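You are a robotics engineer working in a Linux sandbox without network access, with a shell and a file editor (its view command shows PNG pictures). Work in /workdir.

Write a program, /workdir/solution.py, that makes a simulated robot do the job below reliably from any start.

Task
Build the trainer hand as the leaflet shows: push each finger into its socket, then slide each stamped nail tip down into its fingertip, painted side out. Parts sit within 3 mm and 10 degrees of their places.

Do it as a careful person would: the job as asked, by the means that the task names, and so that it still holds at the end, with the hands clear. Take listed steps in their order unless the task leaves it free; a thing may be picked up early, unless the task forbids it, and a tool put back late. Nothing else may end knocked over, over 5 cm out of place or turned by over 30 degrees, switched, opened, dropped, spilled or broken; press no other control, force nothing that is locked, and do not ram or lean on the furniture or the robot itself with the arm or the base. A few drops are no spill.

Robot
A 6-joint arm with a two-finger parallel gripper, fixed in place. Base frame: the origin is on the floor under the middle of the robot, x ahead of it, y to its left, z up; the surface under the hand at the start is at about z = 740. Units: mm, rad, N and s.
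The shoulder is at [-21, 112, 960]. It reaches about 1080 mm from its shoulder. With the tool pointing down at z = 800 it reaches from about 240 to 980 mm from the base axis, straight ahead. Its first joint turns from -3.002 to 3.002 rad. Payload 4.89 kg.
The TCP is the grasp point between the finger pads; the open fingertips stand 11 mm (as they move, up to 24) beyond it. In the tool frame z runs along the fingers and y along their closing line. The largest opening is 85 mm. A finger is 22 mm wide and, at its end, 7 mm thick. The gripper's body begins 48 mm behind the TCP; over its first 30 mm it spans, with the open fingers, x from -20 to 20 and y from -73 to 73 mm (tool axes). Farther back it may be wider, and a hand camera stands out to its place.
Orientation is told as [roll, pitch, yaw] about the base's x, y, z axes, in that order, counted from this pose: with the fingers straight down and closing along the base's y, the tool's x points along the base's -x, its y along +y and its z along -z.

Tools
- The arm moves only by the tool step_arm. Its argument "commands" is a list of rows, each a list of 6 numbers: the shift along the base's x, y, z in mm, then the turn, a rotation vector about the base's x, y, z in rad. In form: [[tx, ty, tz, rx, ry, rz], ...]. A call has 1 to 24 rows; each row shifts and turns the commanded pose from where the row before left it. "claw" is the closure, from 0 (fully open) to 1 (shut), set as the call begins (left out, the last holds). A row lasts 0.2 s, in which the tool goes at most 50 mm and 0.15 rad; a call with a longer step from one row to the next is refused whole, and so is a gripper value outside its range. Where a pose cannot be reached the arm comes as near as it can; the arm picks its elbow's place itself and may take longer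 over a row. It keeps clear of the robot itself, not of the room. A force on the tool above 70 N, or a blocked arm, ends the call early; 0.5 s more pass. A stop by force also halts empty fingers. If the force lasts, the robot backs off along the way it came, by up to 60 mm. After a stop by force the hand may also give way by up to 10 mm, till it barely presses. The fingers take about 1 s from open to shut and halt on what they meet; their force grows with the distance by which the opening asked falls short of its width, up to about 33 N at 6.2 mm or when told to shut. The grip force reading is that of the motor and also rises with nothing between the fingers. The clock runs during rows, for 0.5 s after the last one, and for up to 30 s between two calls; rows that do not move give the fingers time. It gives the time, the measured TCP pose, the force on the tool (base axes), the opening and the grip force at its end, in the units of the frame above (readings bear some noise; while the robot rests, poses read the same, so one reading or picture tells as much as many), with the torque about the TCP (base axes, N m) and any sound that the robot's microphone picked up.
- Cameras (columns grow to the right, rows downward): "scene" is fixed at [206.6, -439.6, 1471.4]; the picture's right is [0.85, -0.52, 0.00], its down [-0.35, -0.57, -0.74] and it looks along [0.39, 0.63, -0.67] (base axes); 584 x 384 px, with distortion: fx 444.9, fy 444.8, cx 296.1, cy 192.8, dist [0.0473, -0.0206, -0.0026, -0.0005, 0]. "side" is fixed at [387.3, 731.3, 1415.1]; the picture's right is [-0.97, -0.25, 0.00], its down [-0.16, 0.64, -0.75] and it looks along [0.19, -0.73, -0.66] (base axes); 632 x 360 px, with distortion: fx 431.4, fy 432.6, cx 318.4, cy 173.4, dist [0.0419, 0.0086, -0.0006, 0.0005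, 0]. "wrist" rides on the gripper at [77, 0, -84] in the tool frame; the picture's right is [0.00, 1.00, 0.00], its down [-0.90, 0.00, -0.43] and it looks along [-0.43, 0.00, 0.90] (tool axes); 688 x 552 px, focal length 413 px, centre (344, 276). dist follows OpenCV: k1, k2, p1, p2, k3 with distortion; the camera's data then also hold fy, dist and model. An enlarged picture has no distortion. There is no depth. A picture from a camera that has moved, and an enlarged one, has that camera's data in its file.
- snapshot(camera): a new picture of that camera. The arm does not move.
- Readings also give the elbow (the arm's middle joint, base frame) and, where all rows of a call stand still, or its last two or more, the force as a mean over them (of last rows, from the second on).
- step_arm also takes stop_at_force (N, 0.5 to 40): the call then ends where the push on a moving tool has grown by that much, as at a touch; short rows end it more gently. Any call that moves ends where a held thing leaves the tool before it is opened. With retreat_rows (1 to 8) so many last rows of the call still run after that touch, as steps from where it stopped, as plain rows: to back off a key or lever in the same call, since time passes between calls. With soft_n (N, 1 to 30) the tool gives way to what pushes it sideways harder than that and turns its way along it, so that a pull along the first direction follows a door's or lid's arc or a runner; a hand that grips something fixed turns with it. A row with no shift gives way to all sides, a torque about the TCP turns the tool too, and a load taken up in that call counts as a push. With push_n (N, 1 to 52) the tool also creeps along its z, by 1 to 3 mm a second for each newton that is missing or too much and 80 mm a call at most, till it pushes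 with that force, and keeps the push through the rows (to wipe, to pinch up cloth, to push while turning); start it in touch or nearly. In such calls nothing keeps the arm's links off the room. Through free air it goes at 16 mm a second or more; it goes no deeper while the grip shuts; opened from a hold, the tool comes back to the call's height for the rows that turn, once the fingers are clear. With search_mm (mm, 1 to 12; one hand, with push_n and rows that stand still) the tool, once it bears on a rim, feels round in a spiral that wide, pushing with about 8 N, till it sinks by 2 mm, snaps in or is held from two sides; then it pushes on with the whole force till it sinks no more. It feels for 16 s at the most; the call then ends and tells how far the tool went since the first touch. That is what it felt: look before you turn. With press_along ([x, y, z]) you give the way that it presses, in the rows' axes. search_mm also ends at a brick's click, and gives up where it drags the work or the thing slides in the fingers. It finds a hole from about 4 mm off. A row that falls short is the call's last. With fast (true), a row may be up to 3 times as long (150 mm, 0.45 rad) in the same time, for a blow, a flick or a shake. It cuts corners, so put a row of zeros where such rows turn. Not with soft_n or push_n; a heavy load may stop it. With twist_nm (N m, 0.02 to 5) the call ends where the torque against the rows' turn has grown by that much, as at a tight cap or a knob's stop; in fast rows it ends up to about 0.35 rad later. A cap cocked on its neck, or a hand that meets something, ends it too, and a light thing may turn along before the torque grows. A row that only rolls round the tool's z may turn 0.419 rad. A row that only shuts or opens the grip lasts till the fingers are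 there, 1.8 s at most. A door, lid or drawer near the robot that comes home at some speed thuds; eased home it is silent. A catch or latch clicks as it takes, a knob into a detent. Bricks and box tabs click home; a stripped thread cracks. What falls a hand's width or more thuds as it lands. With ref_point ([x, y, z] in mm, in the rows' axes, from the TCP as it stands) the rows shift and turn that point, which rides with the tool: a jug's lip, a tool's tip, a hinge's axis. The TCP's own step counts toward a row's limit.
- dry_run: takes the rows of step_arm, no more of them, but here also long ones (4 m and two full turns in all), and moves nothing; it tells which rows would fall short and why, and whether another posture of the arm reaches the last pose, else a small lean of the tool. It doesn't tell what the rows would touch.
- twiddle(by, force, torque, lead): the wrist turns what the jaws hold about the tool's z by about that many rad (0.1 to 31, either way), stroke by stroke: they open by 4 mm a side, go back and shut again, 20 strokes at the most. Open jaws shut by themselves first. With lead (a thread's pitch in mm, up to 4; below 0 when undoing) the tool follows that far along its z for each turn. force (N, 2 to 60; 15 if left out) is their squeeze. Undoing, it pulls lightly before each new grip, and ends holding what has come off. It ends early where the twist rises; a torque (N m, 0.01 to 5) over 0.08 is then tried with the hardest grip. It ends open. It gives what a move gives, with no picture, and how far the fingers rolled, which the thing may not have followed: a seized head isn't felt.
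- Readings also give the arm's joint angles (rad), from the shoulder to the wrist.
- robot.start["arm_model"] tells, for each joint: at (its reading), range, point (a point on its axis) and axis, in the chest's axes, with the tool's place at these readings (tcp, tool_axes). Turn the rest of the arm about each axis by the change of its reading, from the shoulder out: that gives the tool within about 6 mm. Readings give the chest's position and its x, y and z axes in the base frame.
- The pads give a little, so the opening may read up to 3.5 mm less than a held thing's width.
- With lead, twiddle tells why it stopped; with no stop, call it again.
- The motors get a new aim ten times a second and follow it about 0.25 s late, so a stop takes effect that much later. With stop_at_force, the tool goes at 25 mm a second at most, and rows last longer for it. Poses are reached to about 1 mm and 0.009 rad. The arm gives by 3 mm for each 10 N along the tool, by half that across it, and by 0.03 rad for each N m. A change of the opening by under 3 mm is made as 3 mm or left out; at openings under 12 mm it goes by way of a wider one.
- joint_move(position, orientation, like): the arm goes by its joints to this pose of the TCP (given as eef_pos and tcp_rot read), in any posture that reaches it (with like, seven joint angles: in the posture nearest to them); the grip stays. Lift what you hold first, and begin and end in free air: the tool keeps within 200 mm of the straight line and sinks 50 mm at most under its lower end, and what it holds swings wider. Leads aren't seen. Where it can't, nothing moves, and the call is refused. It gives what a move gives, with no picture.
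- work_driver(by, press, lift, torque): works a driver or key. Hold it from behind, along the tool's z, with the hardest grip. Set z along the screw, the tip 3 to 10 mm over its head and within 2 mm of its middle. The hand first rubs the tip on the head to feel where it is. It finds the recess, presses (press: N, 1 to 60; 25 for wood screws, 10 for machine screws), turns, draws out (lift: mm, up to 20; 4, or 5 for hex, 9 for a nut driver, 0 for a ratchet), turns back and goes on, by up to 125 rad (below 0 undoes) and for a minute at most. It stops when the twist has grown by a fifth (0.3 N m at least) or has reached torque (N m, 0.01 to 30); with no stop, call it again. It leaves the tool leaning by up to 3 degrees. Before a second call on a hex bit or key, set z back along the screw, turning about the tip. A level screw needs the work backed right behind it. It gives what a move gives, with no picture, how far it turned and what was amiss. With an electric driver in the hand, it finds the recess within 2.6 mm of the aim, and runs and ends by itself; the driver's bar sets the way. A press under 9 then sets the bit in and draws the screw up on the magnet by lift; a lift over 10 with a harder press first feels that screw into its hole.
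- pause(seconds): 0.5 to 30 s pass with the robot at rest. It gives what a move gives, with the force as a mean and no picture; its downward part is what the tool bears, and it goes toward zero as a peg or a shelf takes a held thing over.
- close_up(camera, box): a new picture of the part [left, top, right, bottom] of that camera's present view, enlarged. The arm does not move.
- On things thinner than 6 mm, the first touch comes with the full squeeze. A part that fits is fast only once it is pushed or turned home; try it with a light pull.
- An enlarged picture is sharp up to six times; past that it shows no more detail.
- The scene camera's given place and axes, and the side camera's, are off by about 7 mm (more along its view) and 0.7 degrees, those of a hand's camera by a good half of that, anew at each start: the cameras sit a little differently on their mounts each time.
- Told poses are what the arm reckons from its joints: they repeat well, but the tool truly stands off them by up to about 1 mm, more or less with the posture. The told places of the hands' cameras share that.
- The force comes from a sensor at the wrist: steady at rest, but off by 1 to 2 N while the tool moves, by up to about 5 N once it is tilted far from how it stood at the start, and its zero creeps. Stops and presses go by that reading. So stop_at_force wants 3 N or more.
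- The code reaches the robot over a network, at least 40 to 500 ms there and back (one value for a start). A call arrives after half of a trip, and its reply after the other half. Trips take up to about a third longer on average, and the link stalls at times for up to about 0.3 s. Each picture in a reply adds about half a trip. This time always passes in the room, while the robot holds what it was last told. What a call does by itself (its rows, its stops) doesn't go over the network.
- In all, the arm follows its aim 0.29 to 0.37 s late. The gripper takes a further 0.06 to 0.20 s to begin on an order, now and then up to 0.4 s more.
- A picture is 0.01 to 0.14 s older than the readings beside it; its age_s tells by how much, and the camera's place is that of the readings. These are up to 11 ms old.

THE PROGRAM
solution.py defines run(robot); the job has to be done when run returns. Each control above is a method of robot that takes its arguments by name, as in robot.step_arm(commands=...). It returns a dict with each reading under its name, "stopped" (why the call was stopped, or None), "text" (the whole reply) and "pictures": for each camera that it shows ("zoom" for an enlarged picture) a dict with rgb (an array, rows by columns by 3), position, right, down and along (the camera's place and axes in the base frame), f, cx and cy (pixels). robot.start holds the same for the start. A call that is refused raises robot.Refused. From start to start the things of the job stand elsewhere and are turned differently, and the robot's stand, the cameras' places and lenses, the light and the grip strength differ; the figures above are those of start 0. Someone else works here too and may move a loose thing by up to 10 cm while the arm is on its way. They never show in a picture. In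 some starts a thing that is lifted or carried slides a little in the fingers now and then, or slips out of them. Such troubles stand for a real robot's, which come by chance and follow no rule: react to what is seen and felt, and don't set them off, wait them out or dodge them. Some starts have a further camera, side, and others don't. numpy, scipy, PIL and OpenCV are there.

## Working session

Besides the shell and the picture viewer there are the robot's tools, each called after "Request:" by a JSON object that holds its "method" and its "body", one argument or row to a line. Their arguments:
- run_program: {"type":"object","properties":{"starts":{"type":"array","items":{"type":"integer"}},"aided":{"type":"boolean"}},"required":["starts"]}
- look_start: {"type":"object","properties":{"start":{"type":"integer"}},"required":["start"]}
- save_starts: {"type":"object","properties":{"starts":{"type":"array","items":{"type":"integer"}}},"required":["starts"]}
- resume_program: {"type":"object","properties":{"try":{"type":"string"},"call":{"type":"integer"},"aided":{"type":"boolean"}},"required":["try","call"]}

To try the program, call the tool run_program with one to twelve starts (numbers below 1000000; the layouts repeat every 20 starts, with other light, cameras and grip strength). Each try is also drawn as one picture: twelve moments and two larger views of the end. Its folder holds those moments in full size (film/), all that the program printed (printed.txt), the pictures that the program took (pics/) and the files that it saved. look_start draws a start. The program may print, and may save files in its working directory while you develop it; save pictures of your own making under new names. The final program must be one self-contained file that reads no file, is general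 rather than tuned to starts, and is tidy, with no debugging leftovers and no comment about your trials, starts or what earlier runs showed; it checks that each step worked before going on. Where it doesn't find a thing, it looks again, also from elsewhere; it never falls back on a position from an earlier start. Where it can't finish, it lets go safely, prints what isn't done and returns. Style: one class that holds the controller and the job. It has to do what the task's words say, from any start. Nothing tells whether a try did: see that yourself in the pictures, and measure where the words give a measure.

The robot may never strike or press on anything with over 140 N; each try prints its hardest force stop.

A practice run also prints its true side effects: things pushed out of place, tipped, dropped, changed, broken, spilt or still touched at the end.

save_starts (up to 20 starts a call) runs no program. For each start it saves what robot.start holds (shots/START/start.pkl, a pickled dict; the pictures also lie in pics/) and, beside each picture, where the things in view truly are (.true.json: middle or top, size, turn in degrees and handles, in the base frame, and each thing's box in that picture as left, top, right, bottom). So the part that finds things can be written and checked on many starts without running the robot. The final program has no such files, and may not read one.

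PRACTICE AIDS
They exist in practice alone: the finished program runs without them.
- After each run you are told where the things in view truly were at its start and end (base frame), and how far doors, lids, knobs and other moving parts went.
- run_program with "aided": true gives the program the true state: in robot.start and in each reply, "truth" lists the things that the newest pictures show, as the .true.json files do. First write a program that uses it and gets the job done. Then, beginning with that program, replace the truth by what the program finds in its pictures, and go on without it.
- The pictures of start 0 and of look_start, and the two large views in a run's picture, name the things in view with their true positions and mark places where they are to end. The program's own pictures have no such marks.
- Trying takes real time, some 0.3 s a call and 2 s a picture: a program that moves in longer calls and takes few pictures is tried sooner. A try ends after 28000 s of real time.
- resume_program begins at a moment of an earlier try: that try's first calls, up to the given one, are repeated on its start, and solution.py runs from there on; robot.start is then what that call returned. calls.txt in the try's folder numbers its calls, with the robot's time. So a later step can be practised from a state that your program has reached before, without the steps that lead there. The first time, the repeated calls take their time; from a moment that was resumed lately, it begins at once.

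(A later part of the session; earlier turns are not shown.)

View /workdir/w/all_scene0.png

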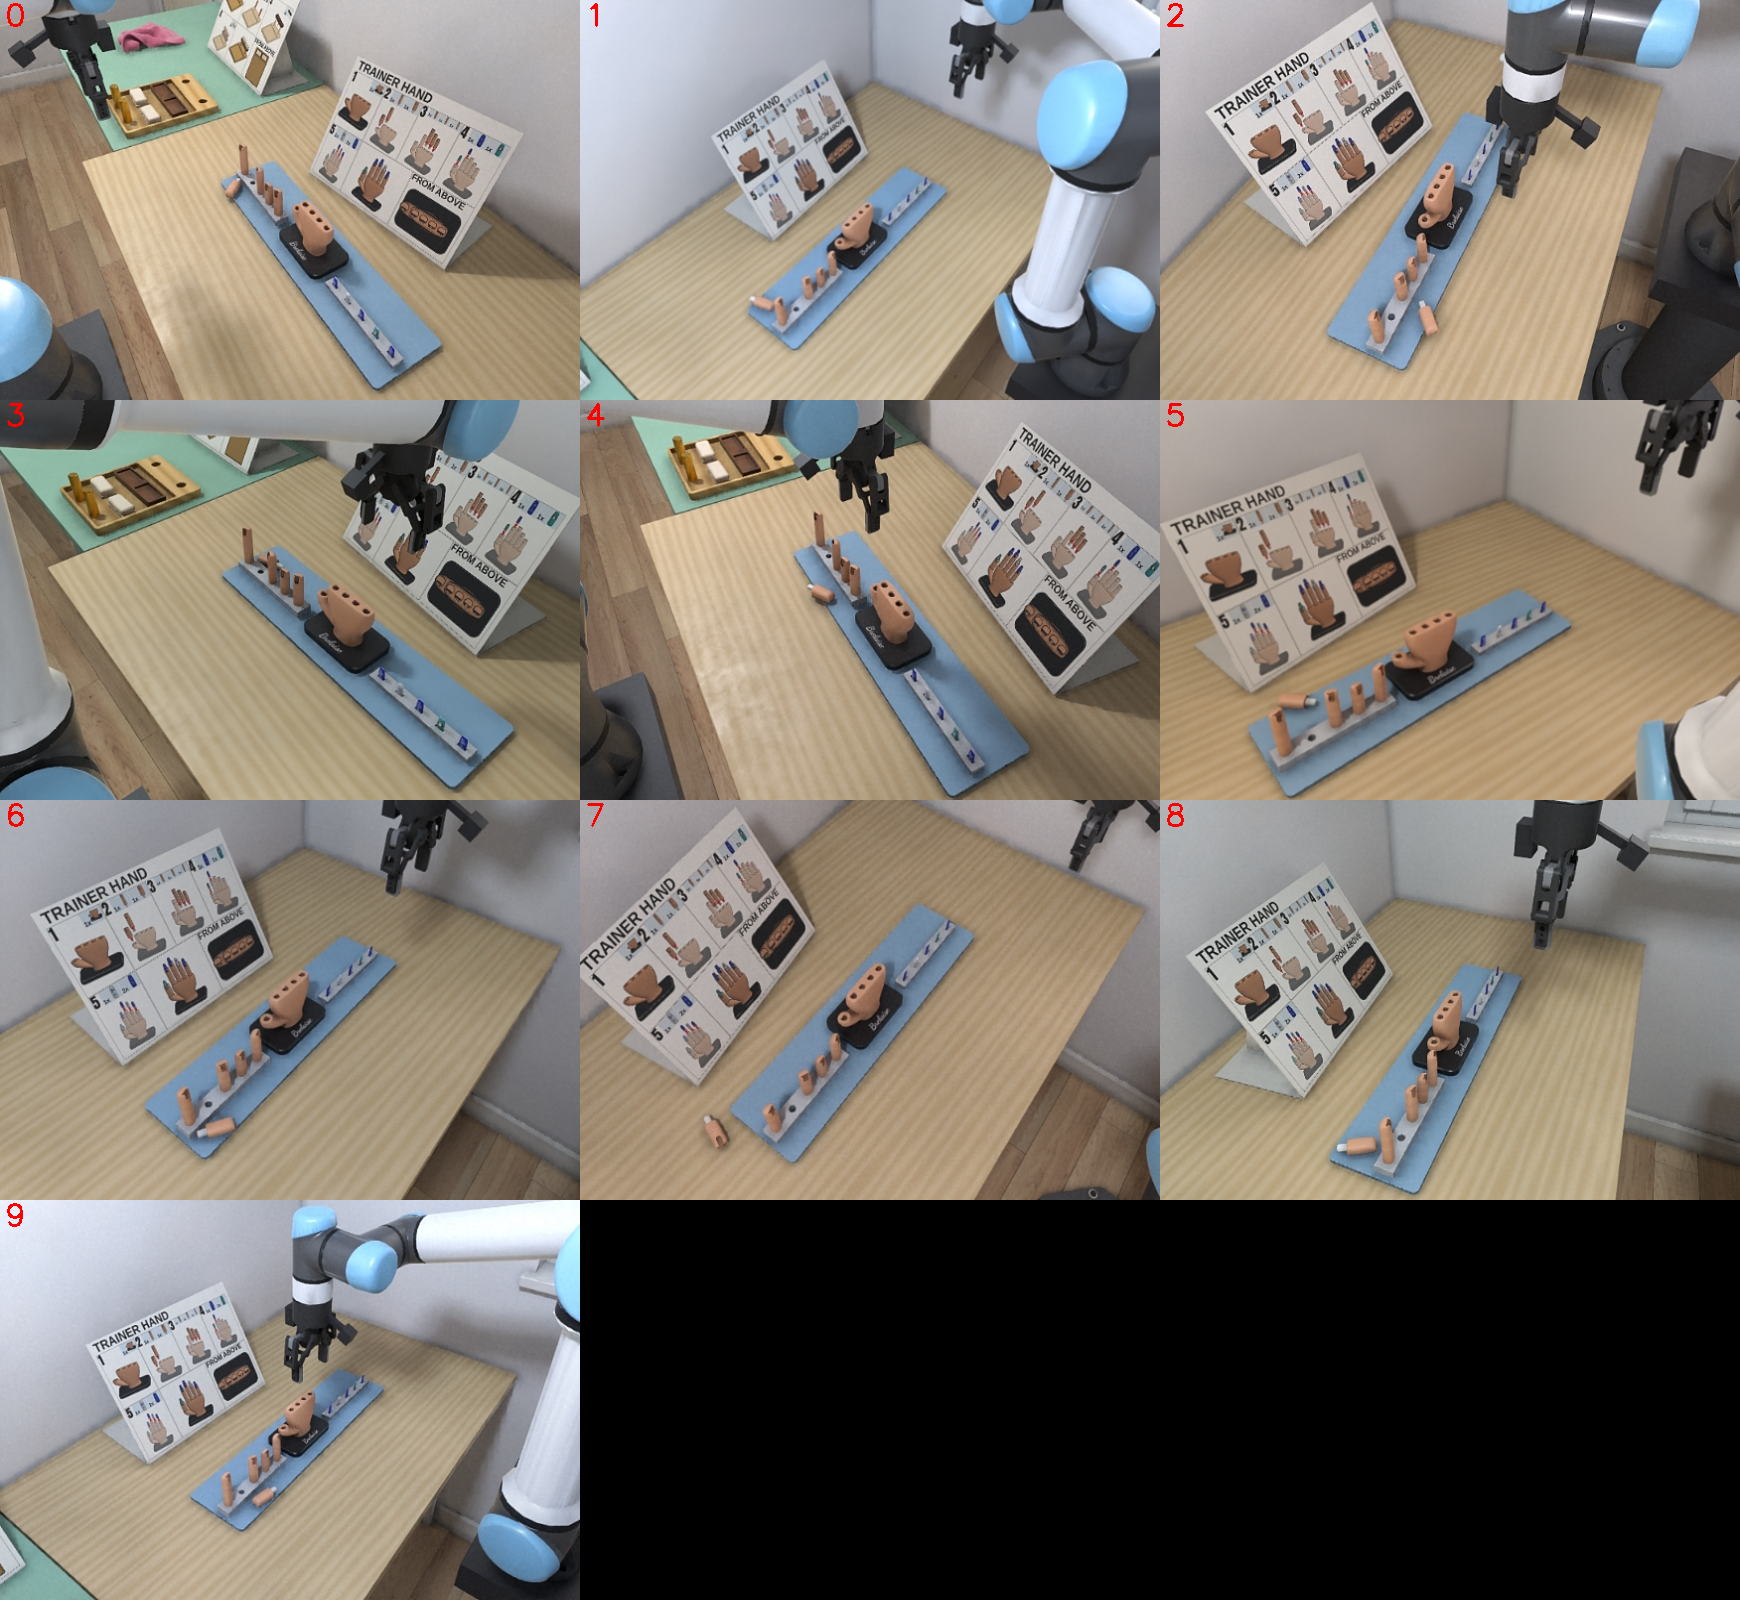

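View /workdir/w/all_scene1.png

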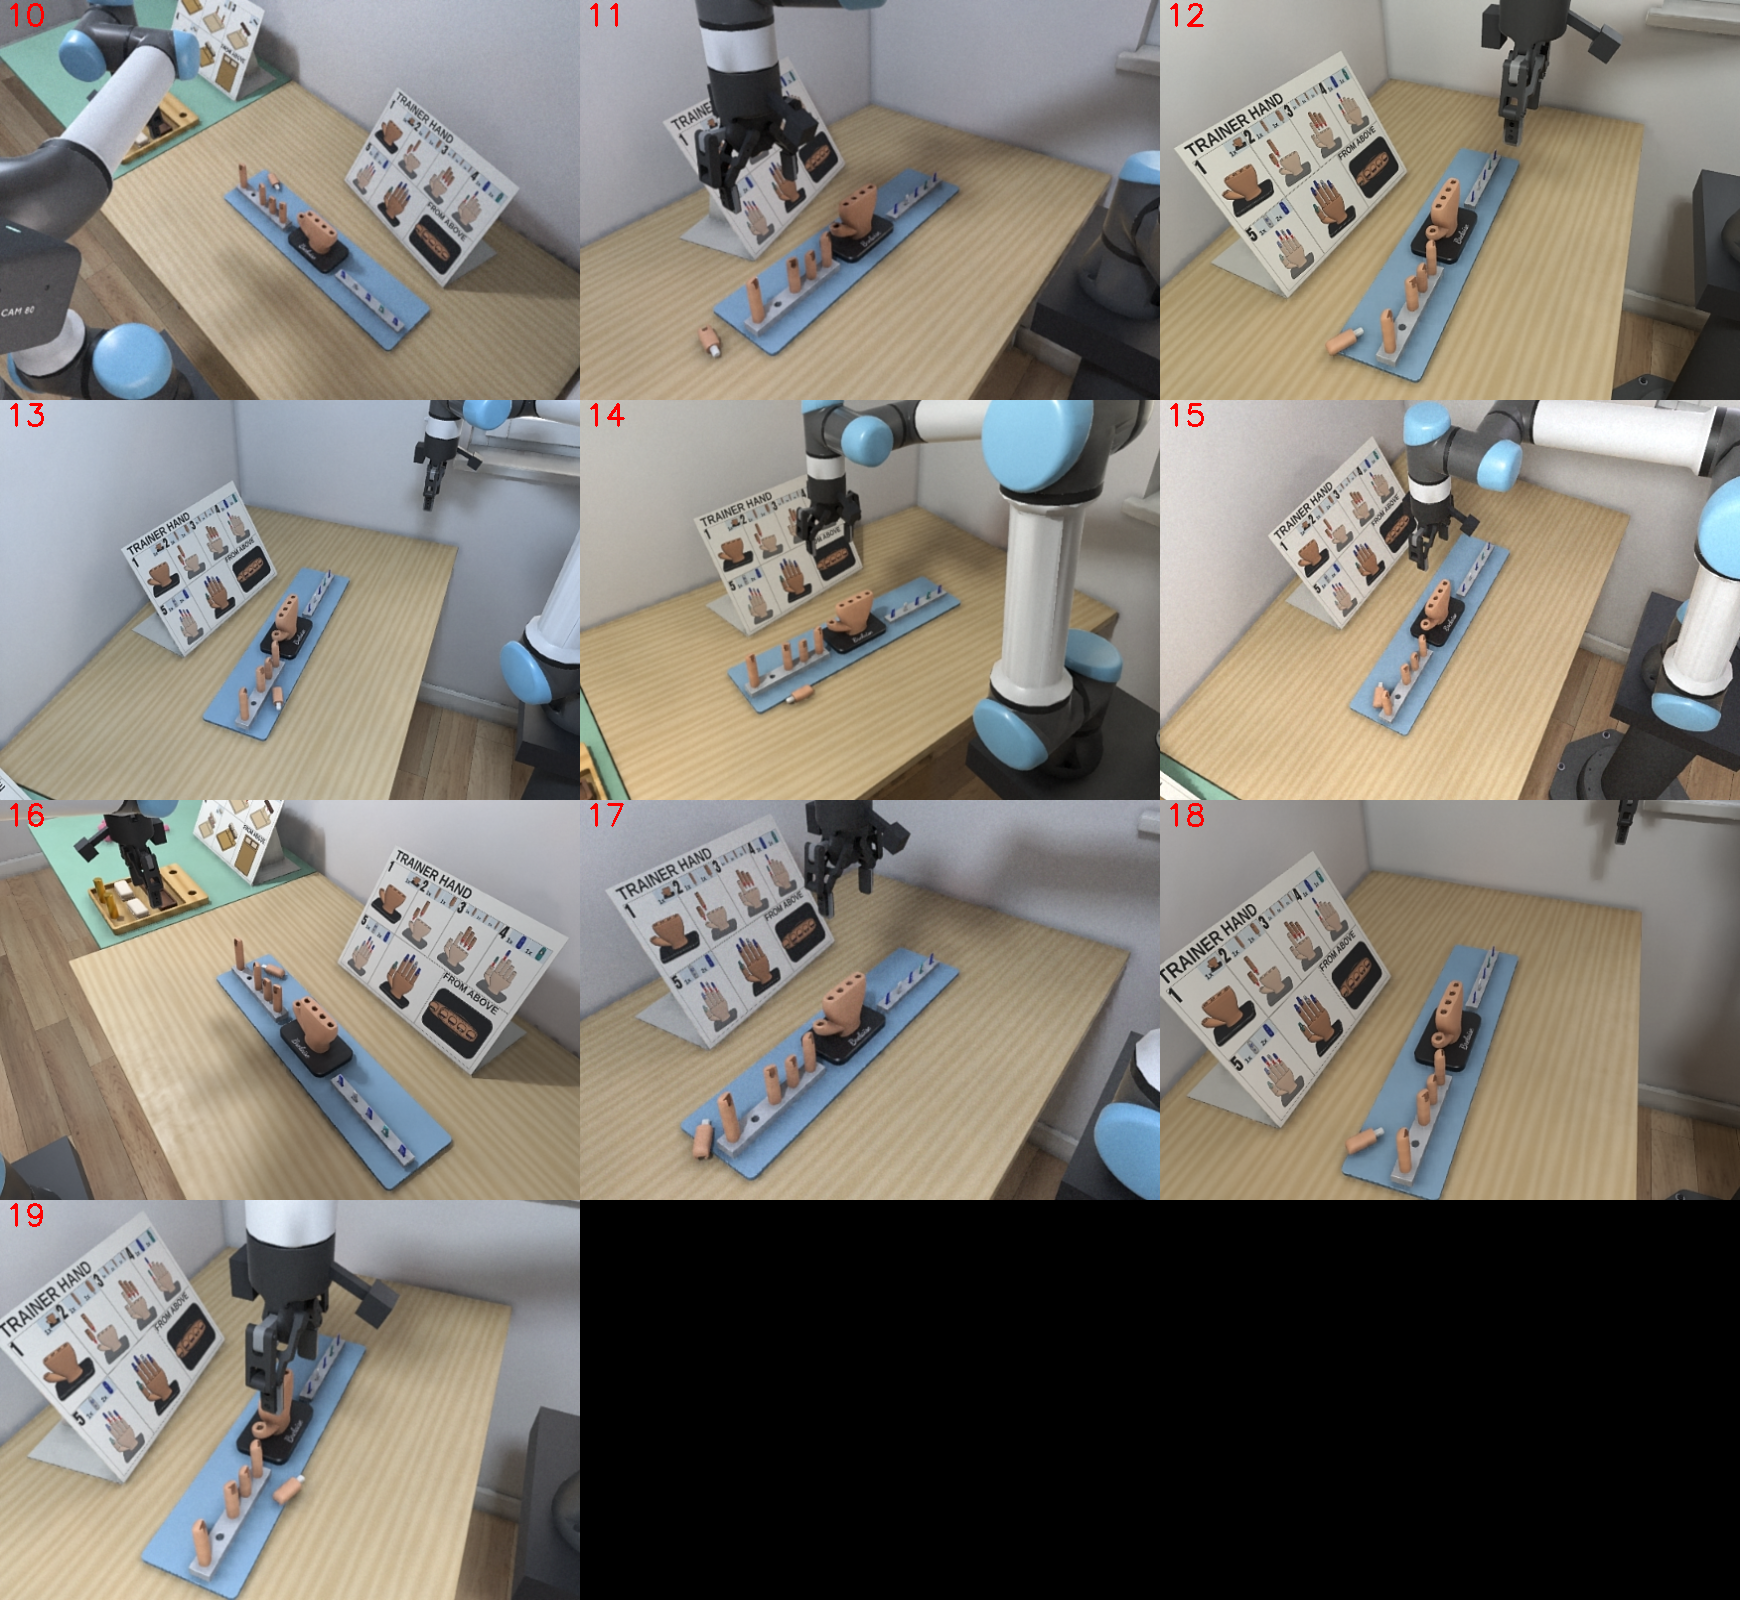

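```bash
cd /workdir; python3 -c "
import json
for i in range(20):
    T={}
    for c in ['scene','wrist','side']:
        d=json.load(open(f'shots/{i}/pics/000_{c}.true.json'))
        for t in d['things']:
            T[(t['name'],tuple(t['centre']))]=t
    print('start',i)
    for t in T.values():
        print('  ',t['name'].replace('trainer ','').replace(' nail tip',' N'),*[int(x) for x in t['centre']],'|',*[int(x) for x in t['size']],'| y',int(t['yaw']),'t',t['tilt'],int(t['foot_top_z'][0]), {k:v for k,v in t.items() if k not in ['name','centre','size','yaw','tilt','foot_top_z','box']} or '')
"
```

```text
start 0
   long finger 575 364 798 | 20 17 100 | y -76 t 0 748 
   thumb 531 339 758 | 23 20 62 | y -51 t 90 748 
   medium finger 575 280 791 | 20 17 86 | y -112 t 0 748 
   little finger 575 238 784 | 19 16 72 | y -82 t 0 748 
   medium finger 575 196 791 | 20 17 86 | y -65 t 0 748 
   blue swirl N 573 -31 765 | 13 3 34 | y -90 t 2 748 
   white snowflake N 573 -73 765 | 13 3 34 | y -90 t 2 748 
   blue swirl N 573 -115 765 | 13 3 34 | y -90 t 2 748 
   teal penguin N 573 -157 765 | 13 3 34 | y -90 t 2 748 
   blue swirl N 573 -199 765 | 13 3 34 | y -90 t 2 748 
start 1
   long finger 625 314 798 | 20 17 100 | y -76 t 0 748 
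   thumb 705 307 758 | 23 20 62 | y -74 t 90 748 
   medium finger 625 230 791 | 20 17 86 | y -112 t 0 748 
   little finger 625 188 784 | 19 16 72 | y -82 t 0 748 
   medium finger 625 146 791 | 20 17 86 | y -65 t 0 748 
   blue swirl N 623 -81 765 | 13 3 34 | y -90 t 2 748 
   white snowflake N 623 -123 765 | 13 3 34 | y -90 t 2 748 
   blue swirl N 623 -165 765 | 13 3 34 | y -90 t 2 748 
   teal penguin N 623 -207 765 | 13 3 34 | y -90 t 2 748 
   blue swirl N 623 -249 765 | 13 3 34 | y -90 t 2 748 
   palm 645 31 798 | 152 100 100 | y -90 t 0 748 
start 2
   long finger 575 414 798 | 20 17 100 | y -76 t 0 748 
   thumb 519 344 758 | 23 20 62 | y -134 t 90 748 
   medium finger 575 330 791 | 20 17 86 | y -112 t 0 748 
   little finger 575 288 784 | 19 16 72 | y -82 t 0 748 
   medium finger 575 246 791 | 20 17 86 | y -65 t 0 748 
   blue swirl N 573 19 765 | 13 3 34 | y -90 t 2 748 
   white snowflake N 573 -23 765 | 13 3 34 | y -90 t 2 748 
   blue swirl N 573 -65 765 | 13 3 34 | y -90 t 2 748 
   teal penguin N 573 -107 765 | 13 3 34 | y -90 t 2 748 
   blue swirl N 573 -149 765 | 13 3 34 | y -90 t 2 748 
   palm 595 131 798 | 152 100 100 | y -90 t 0 748 
   blue parts board 595 130 752 | 620 160 24 | y -90 t 0 740 
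start 3
   long finger 575 464 798 | 20 17 100 | y -76 t 0 748 
   thumb 615 440 758 | 23 20 62 | y -162 t 90 748 
   medium finger 575 380 791 | 20 17 86 | y -112 t 0 748 
   little finger 575 338 784 | 19 16 72 | y -82 t 0 748 
   medium finger 575 296 791 | 20 17 86 | y -65 t 0 748 
   blue swirl N 573 69 765 | 13 3 34 | y -90 t 2 748 
   white snowflake N 573 27 765 | 13 3 34 | y -90 t 2 748 
   blue swirl N 573 -15 765 | 13 3 34 | y -90 t 2 748 
   teal penguin N 573 -57 765 | 13 3 34 | y -90 t 2 748 
   blue swirl N 573 -99 765 | 13 3 34 | y -90 t 2 748 
   palm 595 181 798 | 152 100 100 | y -90 t 0 748 
   blue parts board 595 180 752 | 620 160 24 | y -90 t 0 740 
   hand leaflet 877 197 873 | 420 193 265 | y -98 t 0 740 
start 4
   long finger 575 314 798 | 20 17 100 | y -76 t 0 748 
   thumb 515 190 758 | 23 20 62 | y 28 t 90 748 
   medium finger 575 230 791 | 20 17 86 | y -112 t 0 748 
   little finger 575 188 784 | 19 16 72 | y -82 t 0 748 
   medium finger 575 146 791 | 20 17 86 | y -65 t 0 748 
   blue swirl N 573 -81 765 | 13 3 34 | y -90 t 2 748 
   white snowflake N 573 -123 765 | 13 3 34 | y -90 t 2 748 
   blue swirl N 573 -165 765 | 13 3 34 | y -90 t 2 748 
   teal penguin N 573 -207 765 | 13 3 34 | y -90 t 2 748 
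   blue swirl N 573 -249 765 | 13 3 34 | y -90 t 2 748 
   palm 595 31 798 | 152 100 100 | y -90 t 0 748 
   blue parts board 595 30 752 | 620 160 24 | y -90 t 0 740 
   hand leaflet 897 -23 873 | 420 193 265 | y -96 t 0 740 
start 5
   long finger 625 364 798 | 20 17 100 | y -76 t 0 748 
   thumb 714 306 758 | 23 20 62 | y 136 t 90 748 
   medium finger 625 280 791 | 20 17 86 | y -112 t 0 748 
   little finger 625 238 784 | 19 16 72 | y -82 t 0 748 
   medium finger 625 196 791 | 20 17 86 | y -65 t 0 748 
   blue swirl N 623 -31 765 | 13 3 34 | y -90 t 2 748 
   white snowflake N 623 -73 765 | 13 3 34 | y -90 t 2 748 
   blue swirl N 623 -115 765 | 13 3 34 | y -90 t 2 748 
   teal penguin N 623 -157 765 | 13 3 34 | y -90 t 2 748 
   blue swirl N 623 -199 765 | 13 3 34 | y -90 t 2 748 
start 6
   long finger 725 364 798 | 20 17 100 | y -76 t 0 748 
   thumb 685 344 758 | 23 20 62 | y -31 t 90 748 
   medium finger 725 280 791 | 20 17 86 | y -112 t 0 748 
   little finger 725 238 784 | 19 16 72 | y -82 t 0 748 
   medium finger 725 196 791 | 20 17 86 | y -65 t 0 748 
   blue swirl N 723 -31 765 | 13 3 34 | y -90 t 2 748 
   white snowflake N 723 -73 765 | 13 3 34 | y -90 t 2 748 
   blue swirl N 723 -115 765 | 13 3 34 | y -90 t 2 748 
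   teal penguin N 723 -157 765 | 13 3 34 | y -90 t 2 748 
   blue swirl N 723 -199 765 | 13 3 34 | y -90 t 2 748 
   palm 745 81 798 | 152 100 100 | y -90 t 0 748 
   blue parts board 745 80 752 | 620 160 24 | y -90 t 0 740 
start 7
   long finger 725 364 798 | 20 17 100 | y -76 t 0 748 
   thumb 815 432 750 | 23 20 62 | y 74 t 90 740 
   medium finger 725 280 791 | 20 17 86 | y -112 t 0 748 
   little finger 725 238 784 | 19 16 72 | y -82 t 0 748 
   medium finger 725 196 791 | 20 17 86 | y -65 t 0 748 
   blue swirl N 723 -31 765 | 13 3 34 | y -90 t 2 748 
   white snowflake N 723 -73 765 | 13 3 34 | y -90 t 2 748 
   blue swirl N 723 -115 765 | 13 3 34 | y -90 t 2 748 
   teal penguin N 723 -157 765 | 13 3 34 | y -90 t 2 748 
   blue swirl N 723 -199 765 | 13 3 34 | y -90 t 2 748 
start 8
   long finger 725 264 798 | 20 17 100 | y -76 t 0 748 
   thumb 787 259 758 | 23 20 62 | y -61 t 90 748 
   medium finger 725 180 791 | 20 17 86 | y -112 t 0 748 
   little finger 725 138 784 | 19 16 72 | y -82 t 0 748 
   medium finger 725 96 791 | 20 17 86 | y -65 t 0 748 
   blue swirl N 723 -131 765 | 13 3 34 | y -90 t 2 748 
   white snowflake N 723 -173 765 | 13 3 34 | y -90 t 2 748 
   blue swirl N 723 -215 765 | 13 3 34 | y -90 t 2 748 
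   teal penguin N 723 -257 765 | 13 3 34 | y -90 t 2 748 
   blue swirl N 723 -299 765 | 13 3 34 | y -90 t 2 748 
   palm 745 -19 798 | 152 100 100 | y -90 t 0 748 
   blue parts board 745 -20 752 | 620 160 24 | y -90 t 0 740 
start 9
   long finger 625 264 798 | 20 17 100 | y -76 t 0 748 
   thumb 580 194 758 | 23 20 62 | y 171 t 90 748 
   medium finger 625 180 791 | 20 17 86 | y -112 t 0 748 
   little finger 625 138 784 | 19 16 72 | y -82 t 0 748 
   medium finger 625 96 791 | 20 17 86 | y -65 t 0 748 
   blue swirl N 623 -131 765 | 13 3 34 | y -90 t 2 748 
   white snowflake N 623 -173 765 | 13 3 34 | y -90 t 2 748 
   blue swirl N 623 -215 765 | 13 3 34 | y -90 t 2 748 
   teal penguin N 623 -257 765 | 13 3 34 | y -90 t 2 748 
   blue swirl N 623 -299 765 | 13 3 34 | y -90 t 2 748 
   palm 645 -19 798 | 152 100 100 | y -90 t 0 748 
   blue parts board 645 -20 752 | 620 160 24 | y -90 t 0 740 
   hand leaflet 960 66 873 | 420 193 265 | y -93 t 0 740 
start 10
   long finger 575 364 798 | 20 17 100 | y -76 t 0 748 
   thumb 655 324 758 | 23 20 62 | y 160 t 90 748 
   medium finger 575 280 791 | 20 17 86 | y -112 t 0 748 
   little finger 575 238 784 | 19 16 72 | y -82 t 0 748 
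   medium finger 575 196 791 | 20 17 86 | y -65 t 0 748 
   blue swirl N 573 -31 765 | 13 3 34 | y -90 t 2 748 
   white snowflake N 573 -73 765 | 13 3 34 | y -90 t 2 748 
   blue swirl N 573 -115 765 | 13 3 34 | y -90 t 2 748 
   teal penguin N 573 -157 765 | 13 3 34 | y -90 t 2 748 
   blue swirl N 573 -199 765 | 13 3 34 | y -90 t 2 748 
start 11
   long finger 525 414 798 | 20 17 100 | y -76 t 0 748 
   thumb 563 485 750 | 23 20 62 | y -106 t 90 740 
   medium finger 525 330 791 | 20 17 86 | y -112 t 0 748 
   little finger 525 288 784 | 19 16 72 | y -82 t 0 748 
   medium finger 525 246 791 | 20 17 86 | y -65 t 0 748 
   blue swirl N 523 19 765 | 13 3 34 | y -90 t 2 748 
   white snowflake N 523 -23 765 | 13 3 34 | y -90 t 2 748 
   blue swirl N 523 -65 765 | 13 3 34 | y -90 t 2 748 
   teal penguin N 523 -107 765 | 13 3 34 | y -90 t 2 748 
   blue swirl N 523 -149 765 | 13 3 34 | y -90 t 2 748 
   palm 545 131 798 | 152 100 100 | y -90 t 0 748 
   blue parts board 545 130 752 | 620 160 24 | y -90 t 0 740 
start 12
   long finger 625 414 798 | 20 17 100 | y -76 t 0 748 
   thumb 704 422 758 | 23 20 62 | y 146 t 90 748 
   medium finger 625 330 791 | 20 17 86 | y -112 t 0 748 
   little finger 625 288 784 | 19 16 72 | y -82 t 0 748 
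   medium finger 625 246 791 | 20 17 86 | y -65 t 0 748 
   blue swirl N 623 19 765 | 13 3 34 | y -90 t 2 748 
   white snowflake N 623 -23 765 | 13 3 34 | y -90 t 2 748 
   blue swirl N 623 -65 765 | 13 3 34 | y -90 t 2 748 
   teal penguin N 623 -107 765 | 13 3 34 | y -90 t 2 748 
   blue swirl N 623 -149 765 | 13 3 34 | y -90 t 2 748 
   palm 645 131 798 | 152 100 100 | y -90 t 0 748 
   blue parts board 645 130 752 | 620 160 24 | y -90 t 0 740 
start 13
   long finger 725 264 798 | 20 17 100 | y -76 t 0 748 
   thumb 681 184 758 | 23 20 62 | y 28 t 90 748 
   medium finger 725 180 791 | 20 17 86 | y -112 t 0 748 
   little finger 725 138 784 | 19 16 72 | y -82 t 0 748 
   medium finger 725 96 791 | 20 17 86 | y -65 t 0 748 
   blue swirl N 723 -131 765 | 13 3 34 | y -90 t 2 748 
   white snowflake N 723 -173 765 | 13 3 34 | y -90 t 2 748 
   blue swirl N 723 -215 765 | 13 3 34 | y -90 t 2 748 
   teal penguin N 723 -257 765 | 13 3 34 | y -90 t 2 748 
   blue swirl N 723 -299 765 | 13 3 34 | y -90 t 2 748 
start 14
   long finger 575 364 798 | 20 17 100 | y -76 t 0 748 
   thumb 503 297 750 | 23 20 62 | y 0 t 90 740 
   medium finger 575 280 791 | 20 17 86 | y -112 t 0 748 
   little finger 575 238 784 | 19 16 72 | y -82 t 0 748 
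   medium finger 575 196 791 | 20 17 86 | y -65 t 0 748 
   blue swirl N 573 -31 765 | 13 3 34 | y -90 t 2 748 
   white snowflake N 573 -73 765 | 13 3 34 | y -90 t 2 748 
   blue swirl N 573 -115 765 | 13 3 34 | y -90 t 2 748 
   teal penguin N 573 -157 765 | 13 3 34 | y -90 t 2 748 
   blue swirl N 573 -199 765 | 13 3 34 | y -90 t 2 748 
   palm 595 81 798 | 152 100 100 | y -90 t 0 748 
   blue parts board 595 80 752 | 620 160 24 | y -90 t 0 740 
   hand leaflet 882 101 873 | 420 193 265 | y -81 t 0 740 
start 15
   long finger 625 364 798 | 20 17 100 | y -76 t 0 748 
   thumb 670 335 758 | 23 20 62 | y -155 t 90 748 
   medium finger 625 280 791 | 20 17 86 | y -112 t 0 748 
   little finger 625 238 784 | 19 16 72 | y -82 t 0 748 
   medium finger 625 196 791 | 20 17 86 | y -65 t 0 748 
   blue swirl N 623 -31 765 | 13 3 34 | y -90 t 2 748 
   white snowflake N 623 -73 765 | 13 3 34 | y -90 t 2 748 
   blue swirl N 623 -115 765 | 13 3 34 | y -90 t 2 748 
   teal penguin N 623 -157 765 | 13 3 34 | y -90 t 2 748 
   blue swirl N 623 -199 765 | 13 3 34 | y -90 t 2 748 
   palm 645 81 798 | 152 100 100 | y -90 t 0 748 
   blue parts board 645 80 752 | 620 160 24 | y -90 t 0 740 
   hand leaflet 948 5 873 | 420 193 265 | y -93 t 0 740 
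start 16
   long finger 625 364 798 | 20 17 100 | y -76 t 0 748 
   thumb 690 320 758 | 23 20 62 | y 27 t 90 748 
   medium finger 625 280 791 | 20 17 86 | y -112 t 0 748 
   little finger 625 238 784 | 19 16 72 | y -82 t 0 748 
   medium finger 625 196 791 | 20 17 86 | y -65 t 0 748 
   blue swirl N 623 -31 765 | 13 3 34 | y -90 t 2 748 
   white snowflake N 623 -73 765 | 13 3 34 | y -90 t 2 748 
   blue swirl N 623 -115 765 | 13 3 34 | y -90 t 2 748 
   teal penguin N 623 -157 765 | 13 3 34 | y -90 t 2 748 
   blue swirl N 623 -199 765 | 13 3 34 | y -90 t 2 748 
   palm 645 81 798 | 152 100 100 | y -90 t 0 748 
   blue parts board 645 80 752 | 620 160 24 | y -90 t 0 740 
start 17
   long finger 575 314 798 | 20 17 100 | y -76 t 0 748 
   thumb 617 336 758 | 23 20 62 | y -137 t 90 748 
   medium finger 575 230 791 | 20 17 86 | y -112 t 0 748 
   little finger 575 188 784 | 19 16 72 | y -82 t 0 748 
   medium finger 575 146 791 | 20 17 86 | y -65 t 0 748 
   blue swirl N 573 -81 765 | 13 3 34 | y -90 t 2 748 
   white snowflake N 573 -123 765 | 13 3 34 | y -90 t 2 748 
   blue swirl N 573 -165 765 | 13 3 34 | y -90 t 2 748 
   teal penguin N 573 -207 765 | 13 3 34 | y -90 t 2 748 
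   blue swirl N 573 -249 765 | 13 3 34 | y -90 t 2 748 
   palm 595 31 798 | 152 100 100 | y -90 t 0 748 
   blue parts board 595 30 752 | 620 160 24 | y -90 t 0 740 
   hand leaflet 888 5 873 | 420 193 265 | y -83 t 0 740 
start 18
   long finger 725 364 798 | 20 17 100 | y -76 t 0 748 
   thumb 806 334 758 | 23 20 62 | y 137 t 90 748 
   medium finger 725 280 791 | 20 17 86 | y -112 t 0 748 
   little finger 725 238 784 | 19 16 72 | y -82 t 0 748 
   medium finger 725 196 791 | 20 17 86 | y -65 t 0 748 
   blue swirl N 723 -31 765 | 13 3 34 | y -90 t 2 748 
   white snowflake N 723 -73 765 | 13 3 34 | y -90 t 2 748 
   blue swirl N 723 -115 765 | 13 3 34 | y -90 t 2 748 
   teal penguin N 723 -157 765 | 13 3 34 | y -90 t 2 748 
   blue swirl N 723 -199 765 | 13 3 34 | y -90 t 2 748 
start 19
   long finger 575 264 798 | 20 17 100 | y -76 t 0 748 
   thumb 516 96 758 | 23 20 62 | y 160 t 90 748 
   medium finger 575 180 791 | 20 17 86 | y -112 t 0 748 
   little finger 575 138 784 | 19 16 72 | y -82 t 0 748 
   medium finger 575 96 791 | 20 17 86 | y -65 t 0 748 
   blue swirl N 573 -131 765 | 13 3 34 | y -90 t 2 748 
   white snowflake N 573 -173 765 | 13 3 34 | y -90 t 2 748 
   blue swirl N 573 -215 765 | 13 3 34 | y -90 t 2 748 
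   teal penguin N 573 -257 765 | 13 3 34 | y -90 t 2 748 
   blue swirl N 573 -299 765 | 13 3 34 | y -90 t 2 748 
   palm 595 -19 798 | 152 100 100 | y -90 t 0 748 
   blue parts board 595 -20 752 | 620 160 24 | y -90 t 0 740 
```

```bash
cd /workdir; cat > base.py <<'EOF'
import numpy as np, cv2, pickle
from scipy.spatial.transform import Rotation as Rot
HOME = np.diag([-1.0, 1.0, -1.0])
class Base:
    def __init__(s, robot):
        s.robot = robot; s.take(robot.start); s.cp, s.cR = s.p.copy(), s.R.copy(); s.n=0
    def take(s, r):
        s.r = r
        if 'eef_pos' in r:
            s.p = np.array(r['eef_pos'], float)
            s.R = Rot.from_euler('xyz', r['tcp_rot']).as_matrix() @ HOME
        return r
    def rows(s, p, R, step=45., turn=0.14):
        d = np.asarray(p, float) - s.cp
        w = Rot.from_matrix(R @ s.cR.T).as_rotvec()
        n = int(max(1, np.ceil(np.linalg.norm(d)/step), np.ceil(np.linalg.norm(w)/turn)))
        return [list(np.r_[d, w]/n)]*n
    def go(s, p, R=None, step=45., turn=0.14, **kw):
        R = s.cR if R is None else R
        rows = s.rows(p, R, step, turn)
        for i in range(0, len(rows), 24):
            s.take(s.robot.step_arm(commands=[[float(x) for x in r] for r in rows[i:i+24]], **kw))
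        s.cp, s.cR = np.array(p, float), R
        print('go', np.round(p,1), '->', s.p, s.r['tcp_rot'], s.r['stopped'], s.r['wrist_force'], s.r['opening'], s.r['clock'])
        return s.r
    def save(s, name, pic):
        pickle.dump(dict(pic, tcp=s.p, R=s.R), open(name+'.pkl','wb'))
        cv2.imwrite(name+'.png', pic['rgb'][:,:,::-1])
    def zoom(s, name, cam, box):
        r = s.robot.close_up(camera=cam, box=[int(x) for x in box]); s.save(name, r['pictures']['zoom']); return r
    def snap(s, name, cam='wrist'):
        r = s.robot.snapshot(camera=cam); s.save(name, r['pictures'][cam]); return r
def rot(axis, deg): return Rot.from_euler(axis, deg, degrees=True).as_matrix()
EOF
cat base.py > solution.py; cat >> solution.py <<'EOF'
def run(robot):
    b = Base(robot)
    print(robot.start.get('truth'))
    r = b.go([500, 180, 1020]); print(r['text']); print({k:(v if k!='pictures' else list(v)) for k,v in r.items() if k!='text'})
    # leaflet
    b.go([620, 195, 1000], rot('y',-35)@HOME)
    b.snap('leaf')
    r=b.zoom('leaf_z','wrist',[144,100,544,420]); print(r['text'], r['pictures']['zoom']['rgb'].shape, {k:v for k,v in r['pictures']['zoom'].items() if k!='rgb'})
    b.zoom('leaf_z1','wrist',[50,50,350,290])
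    b.zoom('leaf_z2','wrist',[330,50,630,290])
    b.zoom('leaf_z3','wrist',[50,230,350,470])
    b.zoom('leaf_z4','wrist',[330,230,630,470])
    b.go([560, 181, 930], HOME)
    b.snap('palm'); b.zoom('palm_z','wrist',[194,156,494,396])
    b.go([560, 380, 930], HOME)
    b.snap('fing'); b.zoom('fing_z','wrist',[194,156,494,396])
    b.go([560, 380, 950], HOME)
    b.go([560, -15, 950], HOME)
    b.go([540, -15, 830], HOME)
    b.snap('nail'); b.zoom('nail_z','wrist',[194,206,494,446])
EOF
```

```text
(no output)
```

Request:
{"method": "run_program", "body": {
  "starts": [3],
  "aided": true
}}

```text
start 3: the program ran to its end; ended at 19 s after 19 calls; force stops 0; side effects: none; picture: runs/003_start3/film.png
truly, at the start (base frame, mm): trainer long finger middle [575.0, 464.0, 798.0], turned -76.0 degrees; trainer thumb middle [615.0, 440.0, 758.0], turned -162.0 degrees; trainer medium finger middle [575.0, 380.0, 791.0], turned -112.0 degrees; trainer little finger middle [575.0, 338.0, 784.0], turned -82.0 degrees; trainer medium finger middle [575.0, 296.0, 791.0], turned -65.0 degrees; blue swirl nail tip middle [573.0, 69.0, 765.0], turned -90.0 degrees; white snowflake nail tip middle [573.0, 27.0, 765.0], turned -90.0 degrees; blue swirl nail tip middle [573.0, -15.0, 765.0], turned -90.0 degrees; teal penguin nail tip middle [573.0, -57.0, 765.0], turned -90.0 degrees; blue swirl nail tip middle [573.0, -99.0, 765.0], turned -90.0 degrees; trainer palm middle [595.0, 181.0, 798.0], turned -90.0 degrees; blue parts board middle [595.0, 180.0, 752.0], turned -90.0 degrees; trainer hand leaflet middle [877.0, 197.0, 873.0], turned -98.0 degrees
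truly, at the end (base frame, mm): trainer long finger middle [575.0, 464.0, 798.0], turned -76.0 degrees; trainer thumb middle [615.0, 440.0, 758.0], turned -162.0 degrees; trainer medium finger middle [575.0, 380.0, 791.0], turned -112.0 degrees; trainer little finger middle [575.0, 338.0, 784.0], turned -82.0 degrees; trainer medium finger middle [575.0, 296.0, 791.0], turned -65.0 degrees; blue swirl nail tip middle [573.0, 69.0, 765.0], turned -90.0 degrees; white snowflake nail tip middle [573.0, 27.0, 765.0], turned -90.0 degrees; blue swirl nail tip middle [573.0, -15.0, 765.0], turned -90.0 degrees; teal penguin nail tip middle [573.0, -57.0, 765.0], turned -90.0 degrees; blue swirl nail tip middle [573.0, -99.0, 765.0], turned -90.0 degrees; trainer palm middle [595.0, 181.0, 798.0], turned -90.0 degrees; blue parts board middle [595.0, 180.0, 752.0], turned -90.0 degrees; trainer hand leaflet middle [877.0, 197.0, 873.0], turned -98.0 degrees
inger', 'centre': [575.0, 380.0, 791.0], 'size': [20.0, 17.0, 86.0], 'yaw': -112.0, 'tilt': 0, 'foot_top_z': [748.0, 834.0]}, {'name': 'trainer little finger', 'centre': [575.0, 338.0, 784.0], 'size': [19.0, 16.0, 72.0], 'yaw': -82.0, 'tilt': 0, 'foot_top_z': [748.0, 820.0]}, {'name': 'trainer medium finger', 'centre': [575.0, 296.0, 791.0], 'size': [20.0, 17.0, 86.0], 'yaw': -65.0, 'tilt': 0, 'foot_top_z': [748.0, 834.0]}, {'name': 'blue swirl nail tip', 'centre': [573.0, 69.0, 765.0], 'size': [13.0, 3.0, 34.0], 'yaw': -90.0, 'tilt': 2, 'foot_top_z': [748.0, 782.0]}, {'name': 'white snowflake nail tip', 'centre': [573.0, 27.0, 765.0], 'size': [13.0, 3.0, 34.0], 'yaw': -90.0, 'tilt': 2, 'foot_top_z': [748.0, 782.0]}, {'name': 'blue swirl nail tip', 'centre': [573.0, -15.0, 765.0], 'size': [13.0, 3.0, 34.0], 'yaw': -90.0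, 'tilt': 2, 'foot_top_z': [748.0, 782.0]}, {'name': 'teal penguin nail tip', 'centre': [573.0, -57.0, 765.0], 'size': [13.0, 3.0, 34.0], 'yaw': -90.0, 'tilt': 2, 'foot_top_z': [748.0, 782.0]}, {'name': 'blue swirl nail tip', 'centre': [573.0, -99.0, 765.0], 'size': [13.0, 3.0, 34.0], 'yaw': -90.0, 'tilt': 2, 'foot_top_z': [748.0, 782.0]}, {'name': 'trainer palm', 'centre': [595.0, 181.0, 798.0], 'size': [152.0, 100.0, 100.0], 'yaw': -90.0, 'tilt': 0, 'foot_top_z': [748.0, 848.0]}, {'name': 'blue parts board', 'centre': [595.0, 180.0, 752.0], 'size': [620.0, 160.0, 24.0], 'yaw': -90.0, 'tilt': 0, 'foot_top_z': [740.0, 764.0]}, {'name': 'trainer hand leaflet', 'centre': [877.0, 197.0, 873.0], 'size': [420.0, 193.0, 265.0], 'yaw': -98.0, 'tilt': 0, 'foot_top_z': [740.0, 1005.0]}], 'pictures': []}
go [ 620  195 1000] -> [ 619.7  194.9 1000. ] [0.004, -0.609, -0.002] None [-0.3, 1.6, -0.2] 85.1 3.2
1.72 times; it has an f, cx and cy of its own (552, 688, 3) {'position': array([ 508. ,  194.4, 1025.1]), 'right': array([0.0013, 1.    , 0.0024]), 'down': array([ 0.4913, -0.0027,  0.871 ]), 'along': array([ 0.871 ,  0.    , -0.4913]), 'f': 710.3, 'cx': 344.0, 'cy': 303.5, 'age_s': 0.119}
go [560 181 930] -> [559.7 181.1 930.2] [0.005, -0.002, 0.0] None [0.0, -0.2, 0.0] 85.1 7.6
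go [560 380 930] -> [559.6 379.9 929.8] [0.0, 0.0, -0.002] None [-0.1, -0.7, 0.1] 85.1 10.4
go [560 380 950] -> [559.4 379.8 949.7] [0.002, -0.002, -0.002] None [0.5, -0.2, -0.3] 85.1 12.3
go [560 -15 950] -> [560.4 -14.9 949.8] [0.002, 0.0, -0.002] None [0.1, -0.3, 0.1] 85.1 15.8
go [540 -15 830] -> [540.7 -15.3 830.2] [0.004, -0.002, -0.002] None [0.0, -0.4, 0.1] 85.1 18.1
```

```bash
cd /workdir; ls -R runs/003_start3; cat runs/003_start3/printed.txt | cut -c1-1500; cat runs/003_start3/calls.txt
```

```text
runs/003_start3:
calls.txt
film
film.png
fing.pkl
fing.png
fing_z.pkl
fing_z.png
leaf.pkl
leaf.png
leaf_z.pkl
leaf_z.png
leaf_z1.pkl
leaf_z1.png
leaf_z2.pkl
leaf_z2.png
leaf_z3.pkl
leaf_z3.png
leaf_z4.pkl
leaf_z4.png
nail.pkl
nail.png
nail_z.pkl
nail_z.png
palm.pkl
palm.png
palm_z.pkl
palm_z.png
pics
printed.txt
solution.py

runs/003_start3/film:
00_0s.png
01_0s.png
02_5s.png
03_5s.png
04_5s.png
05_10s.png
06_10s.png
07_16s.png
08_16s.png
09_16s.png
10_19s.png
11_19s.png

runs/003_start3/pics:
000_scene.json
000_scene.png
000_side.json
000_side.png
000_wrist.json
000_wrist.png
003_wrist.json
003_wrist.png
004_zoom.json
004_zoom.png
005_zoom.json
005_zoom.png
006_zoom.json
006_zoom.png
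007_zoom.json
007_zoom.png
009_zoom.json
009_zoom.png
011_wrist.json
011_wrist.png
012_zoom.json
012_zoom.png
015_wrist.json
015_wrist.png
016_zoom.json
016_zoom.png
021_wrist.json
021_wrist.png
022_zoom.json
022_zoom.png
[{'name': 'trainer long finger', 'centre': [575.0, 464.0, 798.0], 'size': [20.0, 17.0, 100.0], 'yaw': -76.0, 'tilt': 0, 'foot_top_z': [748.0, 848.0]}, {'name': 'trainer thumb', 'centre': [615.0, 440.0, 758.0], 'size': [23.0, 20.0, 62.0], 'yaw': -162.0, 'tilt': 90, 'foot_top_z': [748.0, 768.0]}, {'name': 'trainer medium finger', 'centre': [575.0, 380.0, 791.0], 'size': [20.0, 17.0, 86.0], 'yaw': -112.0, 'tilt': 0, 'foot_top_z': [748.0, 834.0]}, {'name': 'trainer little finger', 'centre': [575.0, 338.0, 784.0], 'size': [19.0, 16.0, 72.0], 'yaw': -82.0, 'tilt': 0, 'foot_top_z': [748.0, 820.0]}, {'name': 'trainer medium finger', 'centre': [575.0, 296.0, 791.0], 'size': [20.0, 17.0, 86.0], 'yaw': -65.0, 'tilt': 0, 'foot_top_z': [748.0, 834.0]}, {'name': 'blue swirl nail tip', 'centre': [573.0, 69.0, 765.0], 'size': [13.0, 3.0, 34.0], 'yaw': -90.0, 'tilt': 2, 'foot_top_z': [748.0, 782.0]}, {'name': 'white snowflake nail tip', 'centre': [573.0, 27.0, 765.0], 'size': [13.0, 3.0, 34.0], 'yaw': -90.0, 'tilt': 2, 'foot_top_z': [748.0, 782.0]}, {'name': 'blue swirl nail tip', 'centre': [573.0, -15.0, 765.0], 'size': [13.0, 3.0, 34.0], 'yaw': -90.0, 'tilt': 2, 'foot_top_z': [748.0, 782.0]}, {'name': 'teal penguin nail tip', 'centre': [573.0, -57.0, 765.0], 'size': [13.0, 3.0, 34.0], 'yaw': -90.0, 'tilt': 2, 'foot_top_z': [748.0, 782.0]}, {'name': 'blue swirl nail tip', 'centre': [573.0, -99.0, 765.0], 'size': [13.0, 3.0, 34.0], 'yaw': -90.0, 'tilt': 2, 'foot_top_z': [748.0, 782.0]}, {'nam
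go [ 500  180 1020] -> [ 499.8  179.6 1020.1] [-0.002, -0.002, 0.0] None [0.2, -0.2, -0.1] 85.1 1.4
clock: 1.4
eef_pos: [499.8, 179.6, 1020.1]
tcp_rot: [-0.002, -0.002, 0.0]
wrist_force: [0.2, -0.2, -0.1]
ft_torque: [0.06, 0.04, 0.01]
opening: 85.1
grasp_force: 0.0
joint angles: [0.103, -0.038, 0.0, 1.929, 1.89, 1.573, 0.103]
elbow: [42.8, 4.9, 1385.0]
joints allow a turn about the tool's z of: [2.967, -3.142]
chest position: [-0.0, 0.1, 959.9]
chest axes: [[1.0, 0.0001, 0.0], [-0.0001, 1.0, 0.0], [0.0, 0.0, 1.0]]
{'stopped': None, 'clock': 1.4, 'eef_pos': [499.8, 179.6, 1020.1], 'tcp_rot': [-0.002, -0.002, 0.0], 'wrist_force': [0.2, -0.2, -0.1], 'ft_torque': [0.06, 0.04, 0.01], 'opening': 85.1, 'grasp_force': 0.0, 'joint angles': [0.103, -0.038, 0.0, 1.929, 1.89, 1.573, 0.103], 'elbow': [42.8, 4.9, 1385.0], "joints allow a turn about the tool's z of": [2.967, -3.142], 'chest position': [-0.0, 0.1, 959.9], 'chest axes': [[1.0, 0.0001, 0.0], [-0.0001, 1.0, 0.0], [0.0, 0.0, 1.0]], 'truth': [{'name': 'trainer long finger', 'centre': [575.0, 464.0, 798.0], 'size': [20.0, 17.0, 100.0], 'yaw': -76.0, 'tilt': 0, 'foot_top_z': [748.0, 848.0]}, {'name': 'trainer thumb', 'centre': [615.0, 440.0, 758.0], 'size': [23.0, 20.0, 62.0], 'yaw': -162.0, 'tilt': 90, 'foot_top_z': [748.0, 768.0]}, {'name': 'trainer medium finger', 'centre': [575.0, 380.0, 791.0], 'size': [20.0, 17.0, 86.0], 'yaw': -112.0, 'tilt': 0, 'foot_top_z': [748.0, 834.0]}, {'name': 'trainer little finger', 'centre': [575.0, 338.0, 784.0], 'size': [19.0, 16.0, 72.0], 'yaw': -82.0, 'tilt': 0, 'foot_top_z': [748.0, 820.0]}, {'name': 'trainer medium finger', 'centre': [575.0, 296.0, 791.0], 'size': [20.0, 17.0, 86.0], 'yaw': -65.0, 'tilt': 0, 'foot_top_z': [748.0, 834.0]}, {'name': 'blue swirl nail tip', 'centre': [573.0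, 69.0, 765.0], 'size': [13.0, 3.0, 34.0], 'yaw': -90.0, 'tilt': 2, 'foot_top_z': [748.0, 782.0]}, {'name': 'white snowflake nail tip', 'centre': [573.0, 27.0, 765.0], 'size': [13.0, 3.0, 34.0], 'yaw': -90.0, 'tilt': 2,
go [ 620  195 1000] -> [ 619.7  194.9 1000. ] [0.004, -0.609, -0.002] None [-0.3, 1.6, -0.2] 85.1 3.2
1.72 times; it has an f, cx and cy of its own (552, 688, 3) {'position': array([ 508. ,  194.4, 1025.1]), 'right': array([0.0013, 1.    , 0.0024]), 'down': array([ 0.4913, -0.0027,  0.871 ]), 'along': array([ 0.871 ,  0.    , -0.4913]), 'f': 710.3, 'cx': 344.0, 'cy': 303.5, 'age_s': 0.119}
go [560 181 930] -> [559.7 181.1 930.2] [0.005, -0.002, 0.0] None [0.0, -0.2, 0.0] 85.1 7.6
go [560 380 930] -> [559.6 379.9 929.8] [0.0, 0.0, -0.002] None [-0.1, -0.7, 0.1] 85.1 10.4
go [560 380 950] -> [559.4 379.8 949.7] [0.002, -0.002, -0.002] None [0.5, -0.2, -0.3] 85.1 12.3
go [560 -15 950] -> [560.4 -14.9 949.8] [0.002, 0.0, -0.002] None [0.1, -0.3, 0.1] 85.1 15.8
go [540 -15 830] -> [540.7 -15.3 830.2] [0.004, -0.002, -0.002] None [0.0, -0.4, 0.1] 85.1 18.1
1 1.4 s step_arm
2 3.2 s step_arm
3 3.5 s snapshot
4 3.9 s close_up
5 4.3 s close_up
6 4.7 s close_up
7 5.1 s close_up
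8 5.5 s close_up
9 7.6 s step_arm
10 7.8 s snapshot
11 8.2 s close_up
12 10.4 s step_arm
13 10.7 s snapshot
14 11.1 s close_up
15 12.3 s step_arm
16 15.8 s step_arm
17 18.1 s step_arm
18 18.4 s snapshot
19 18.8 s close_up
```

```bash
cd /workdir; cat > mont.py <<'EOF'
import sys, cv2, numpy as np
# mont.py out cols [r] files...
out=sys.argv[1]; cols=int(sys.argv[2]); fs=sys.argv[3:]
rot=False; sc=1
while fs[0] in ('r',) or fs[0].startswith('s='):
    if fs[0]=='r': rot=True
    else: sc=float(fs[0][2:])
    fs=fs[1:]
ims=[cv2.imread(f) for f in fs]
if rot: ims=[cv2.rotate(i,cv2.ROTATE_180) for i in ims]
ims=[cv2.resize(i,None,fx=sc,fy=sc,interpolation=cv2.INTER_AREA) for i in ims]
h=max(i.shape[0] for i in ims); w=max(i.shape[1] for i in ims)
rows=(len(ims)+cols-1)//cols
M=np.zeros((rows*h,cols*w,3),np.uint8)
for k,(i,f) in enumerate(zip(ims,fs)):
    i=i.copy(); cv2.putText(i,f.split('/')[-1][:-4],(3,14),0,0.5,(0,0,255),1)
    M[k//cols*h:k//cols*h+i.shape[0],k%cols*w:k%cols*w+i.shape[1]]=i
cv2.imwrite(out,M)
EOF
cd runs/003_start3; python3 ../../mont.py ../../w/m.png 2 r leaf_z4.png leaf_z3.png leaf_z2.png leaf_z1.png;  python3 ../../mont.py ../../w/m2.png 2 r palm.png palm_z.png fing.png fing_z.png nail.png nail_z.png
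```

```text
(no output)
```

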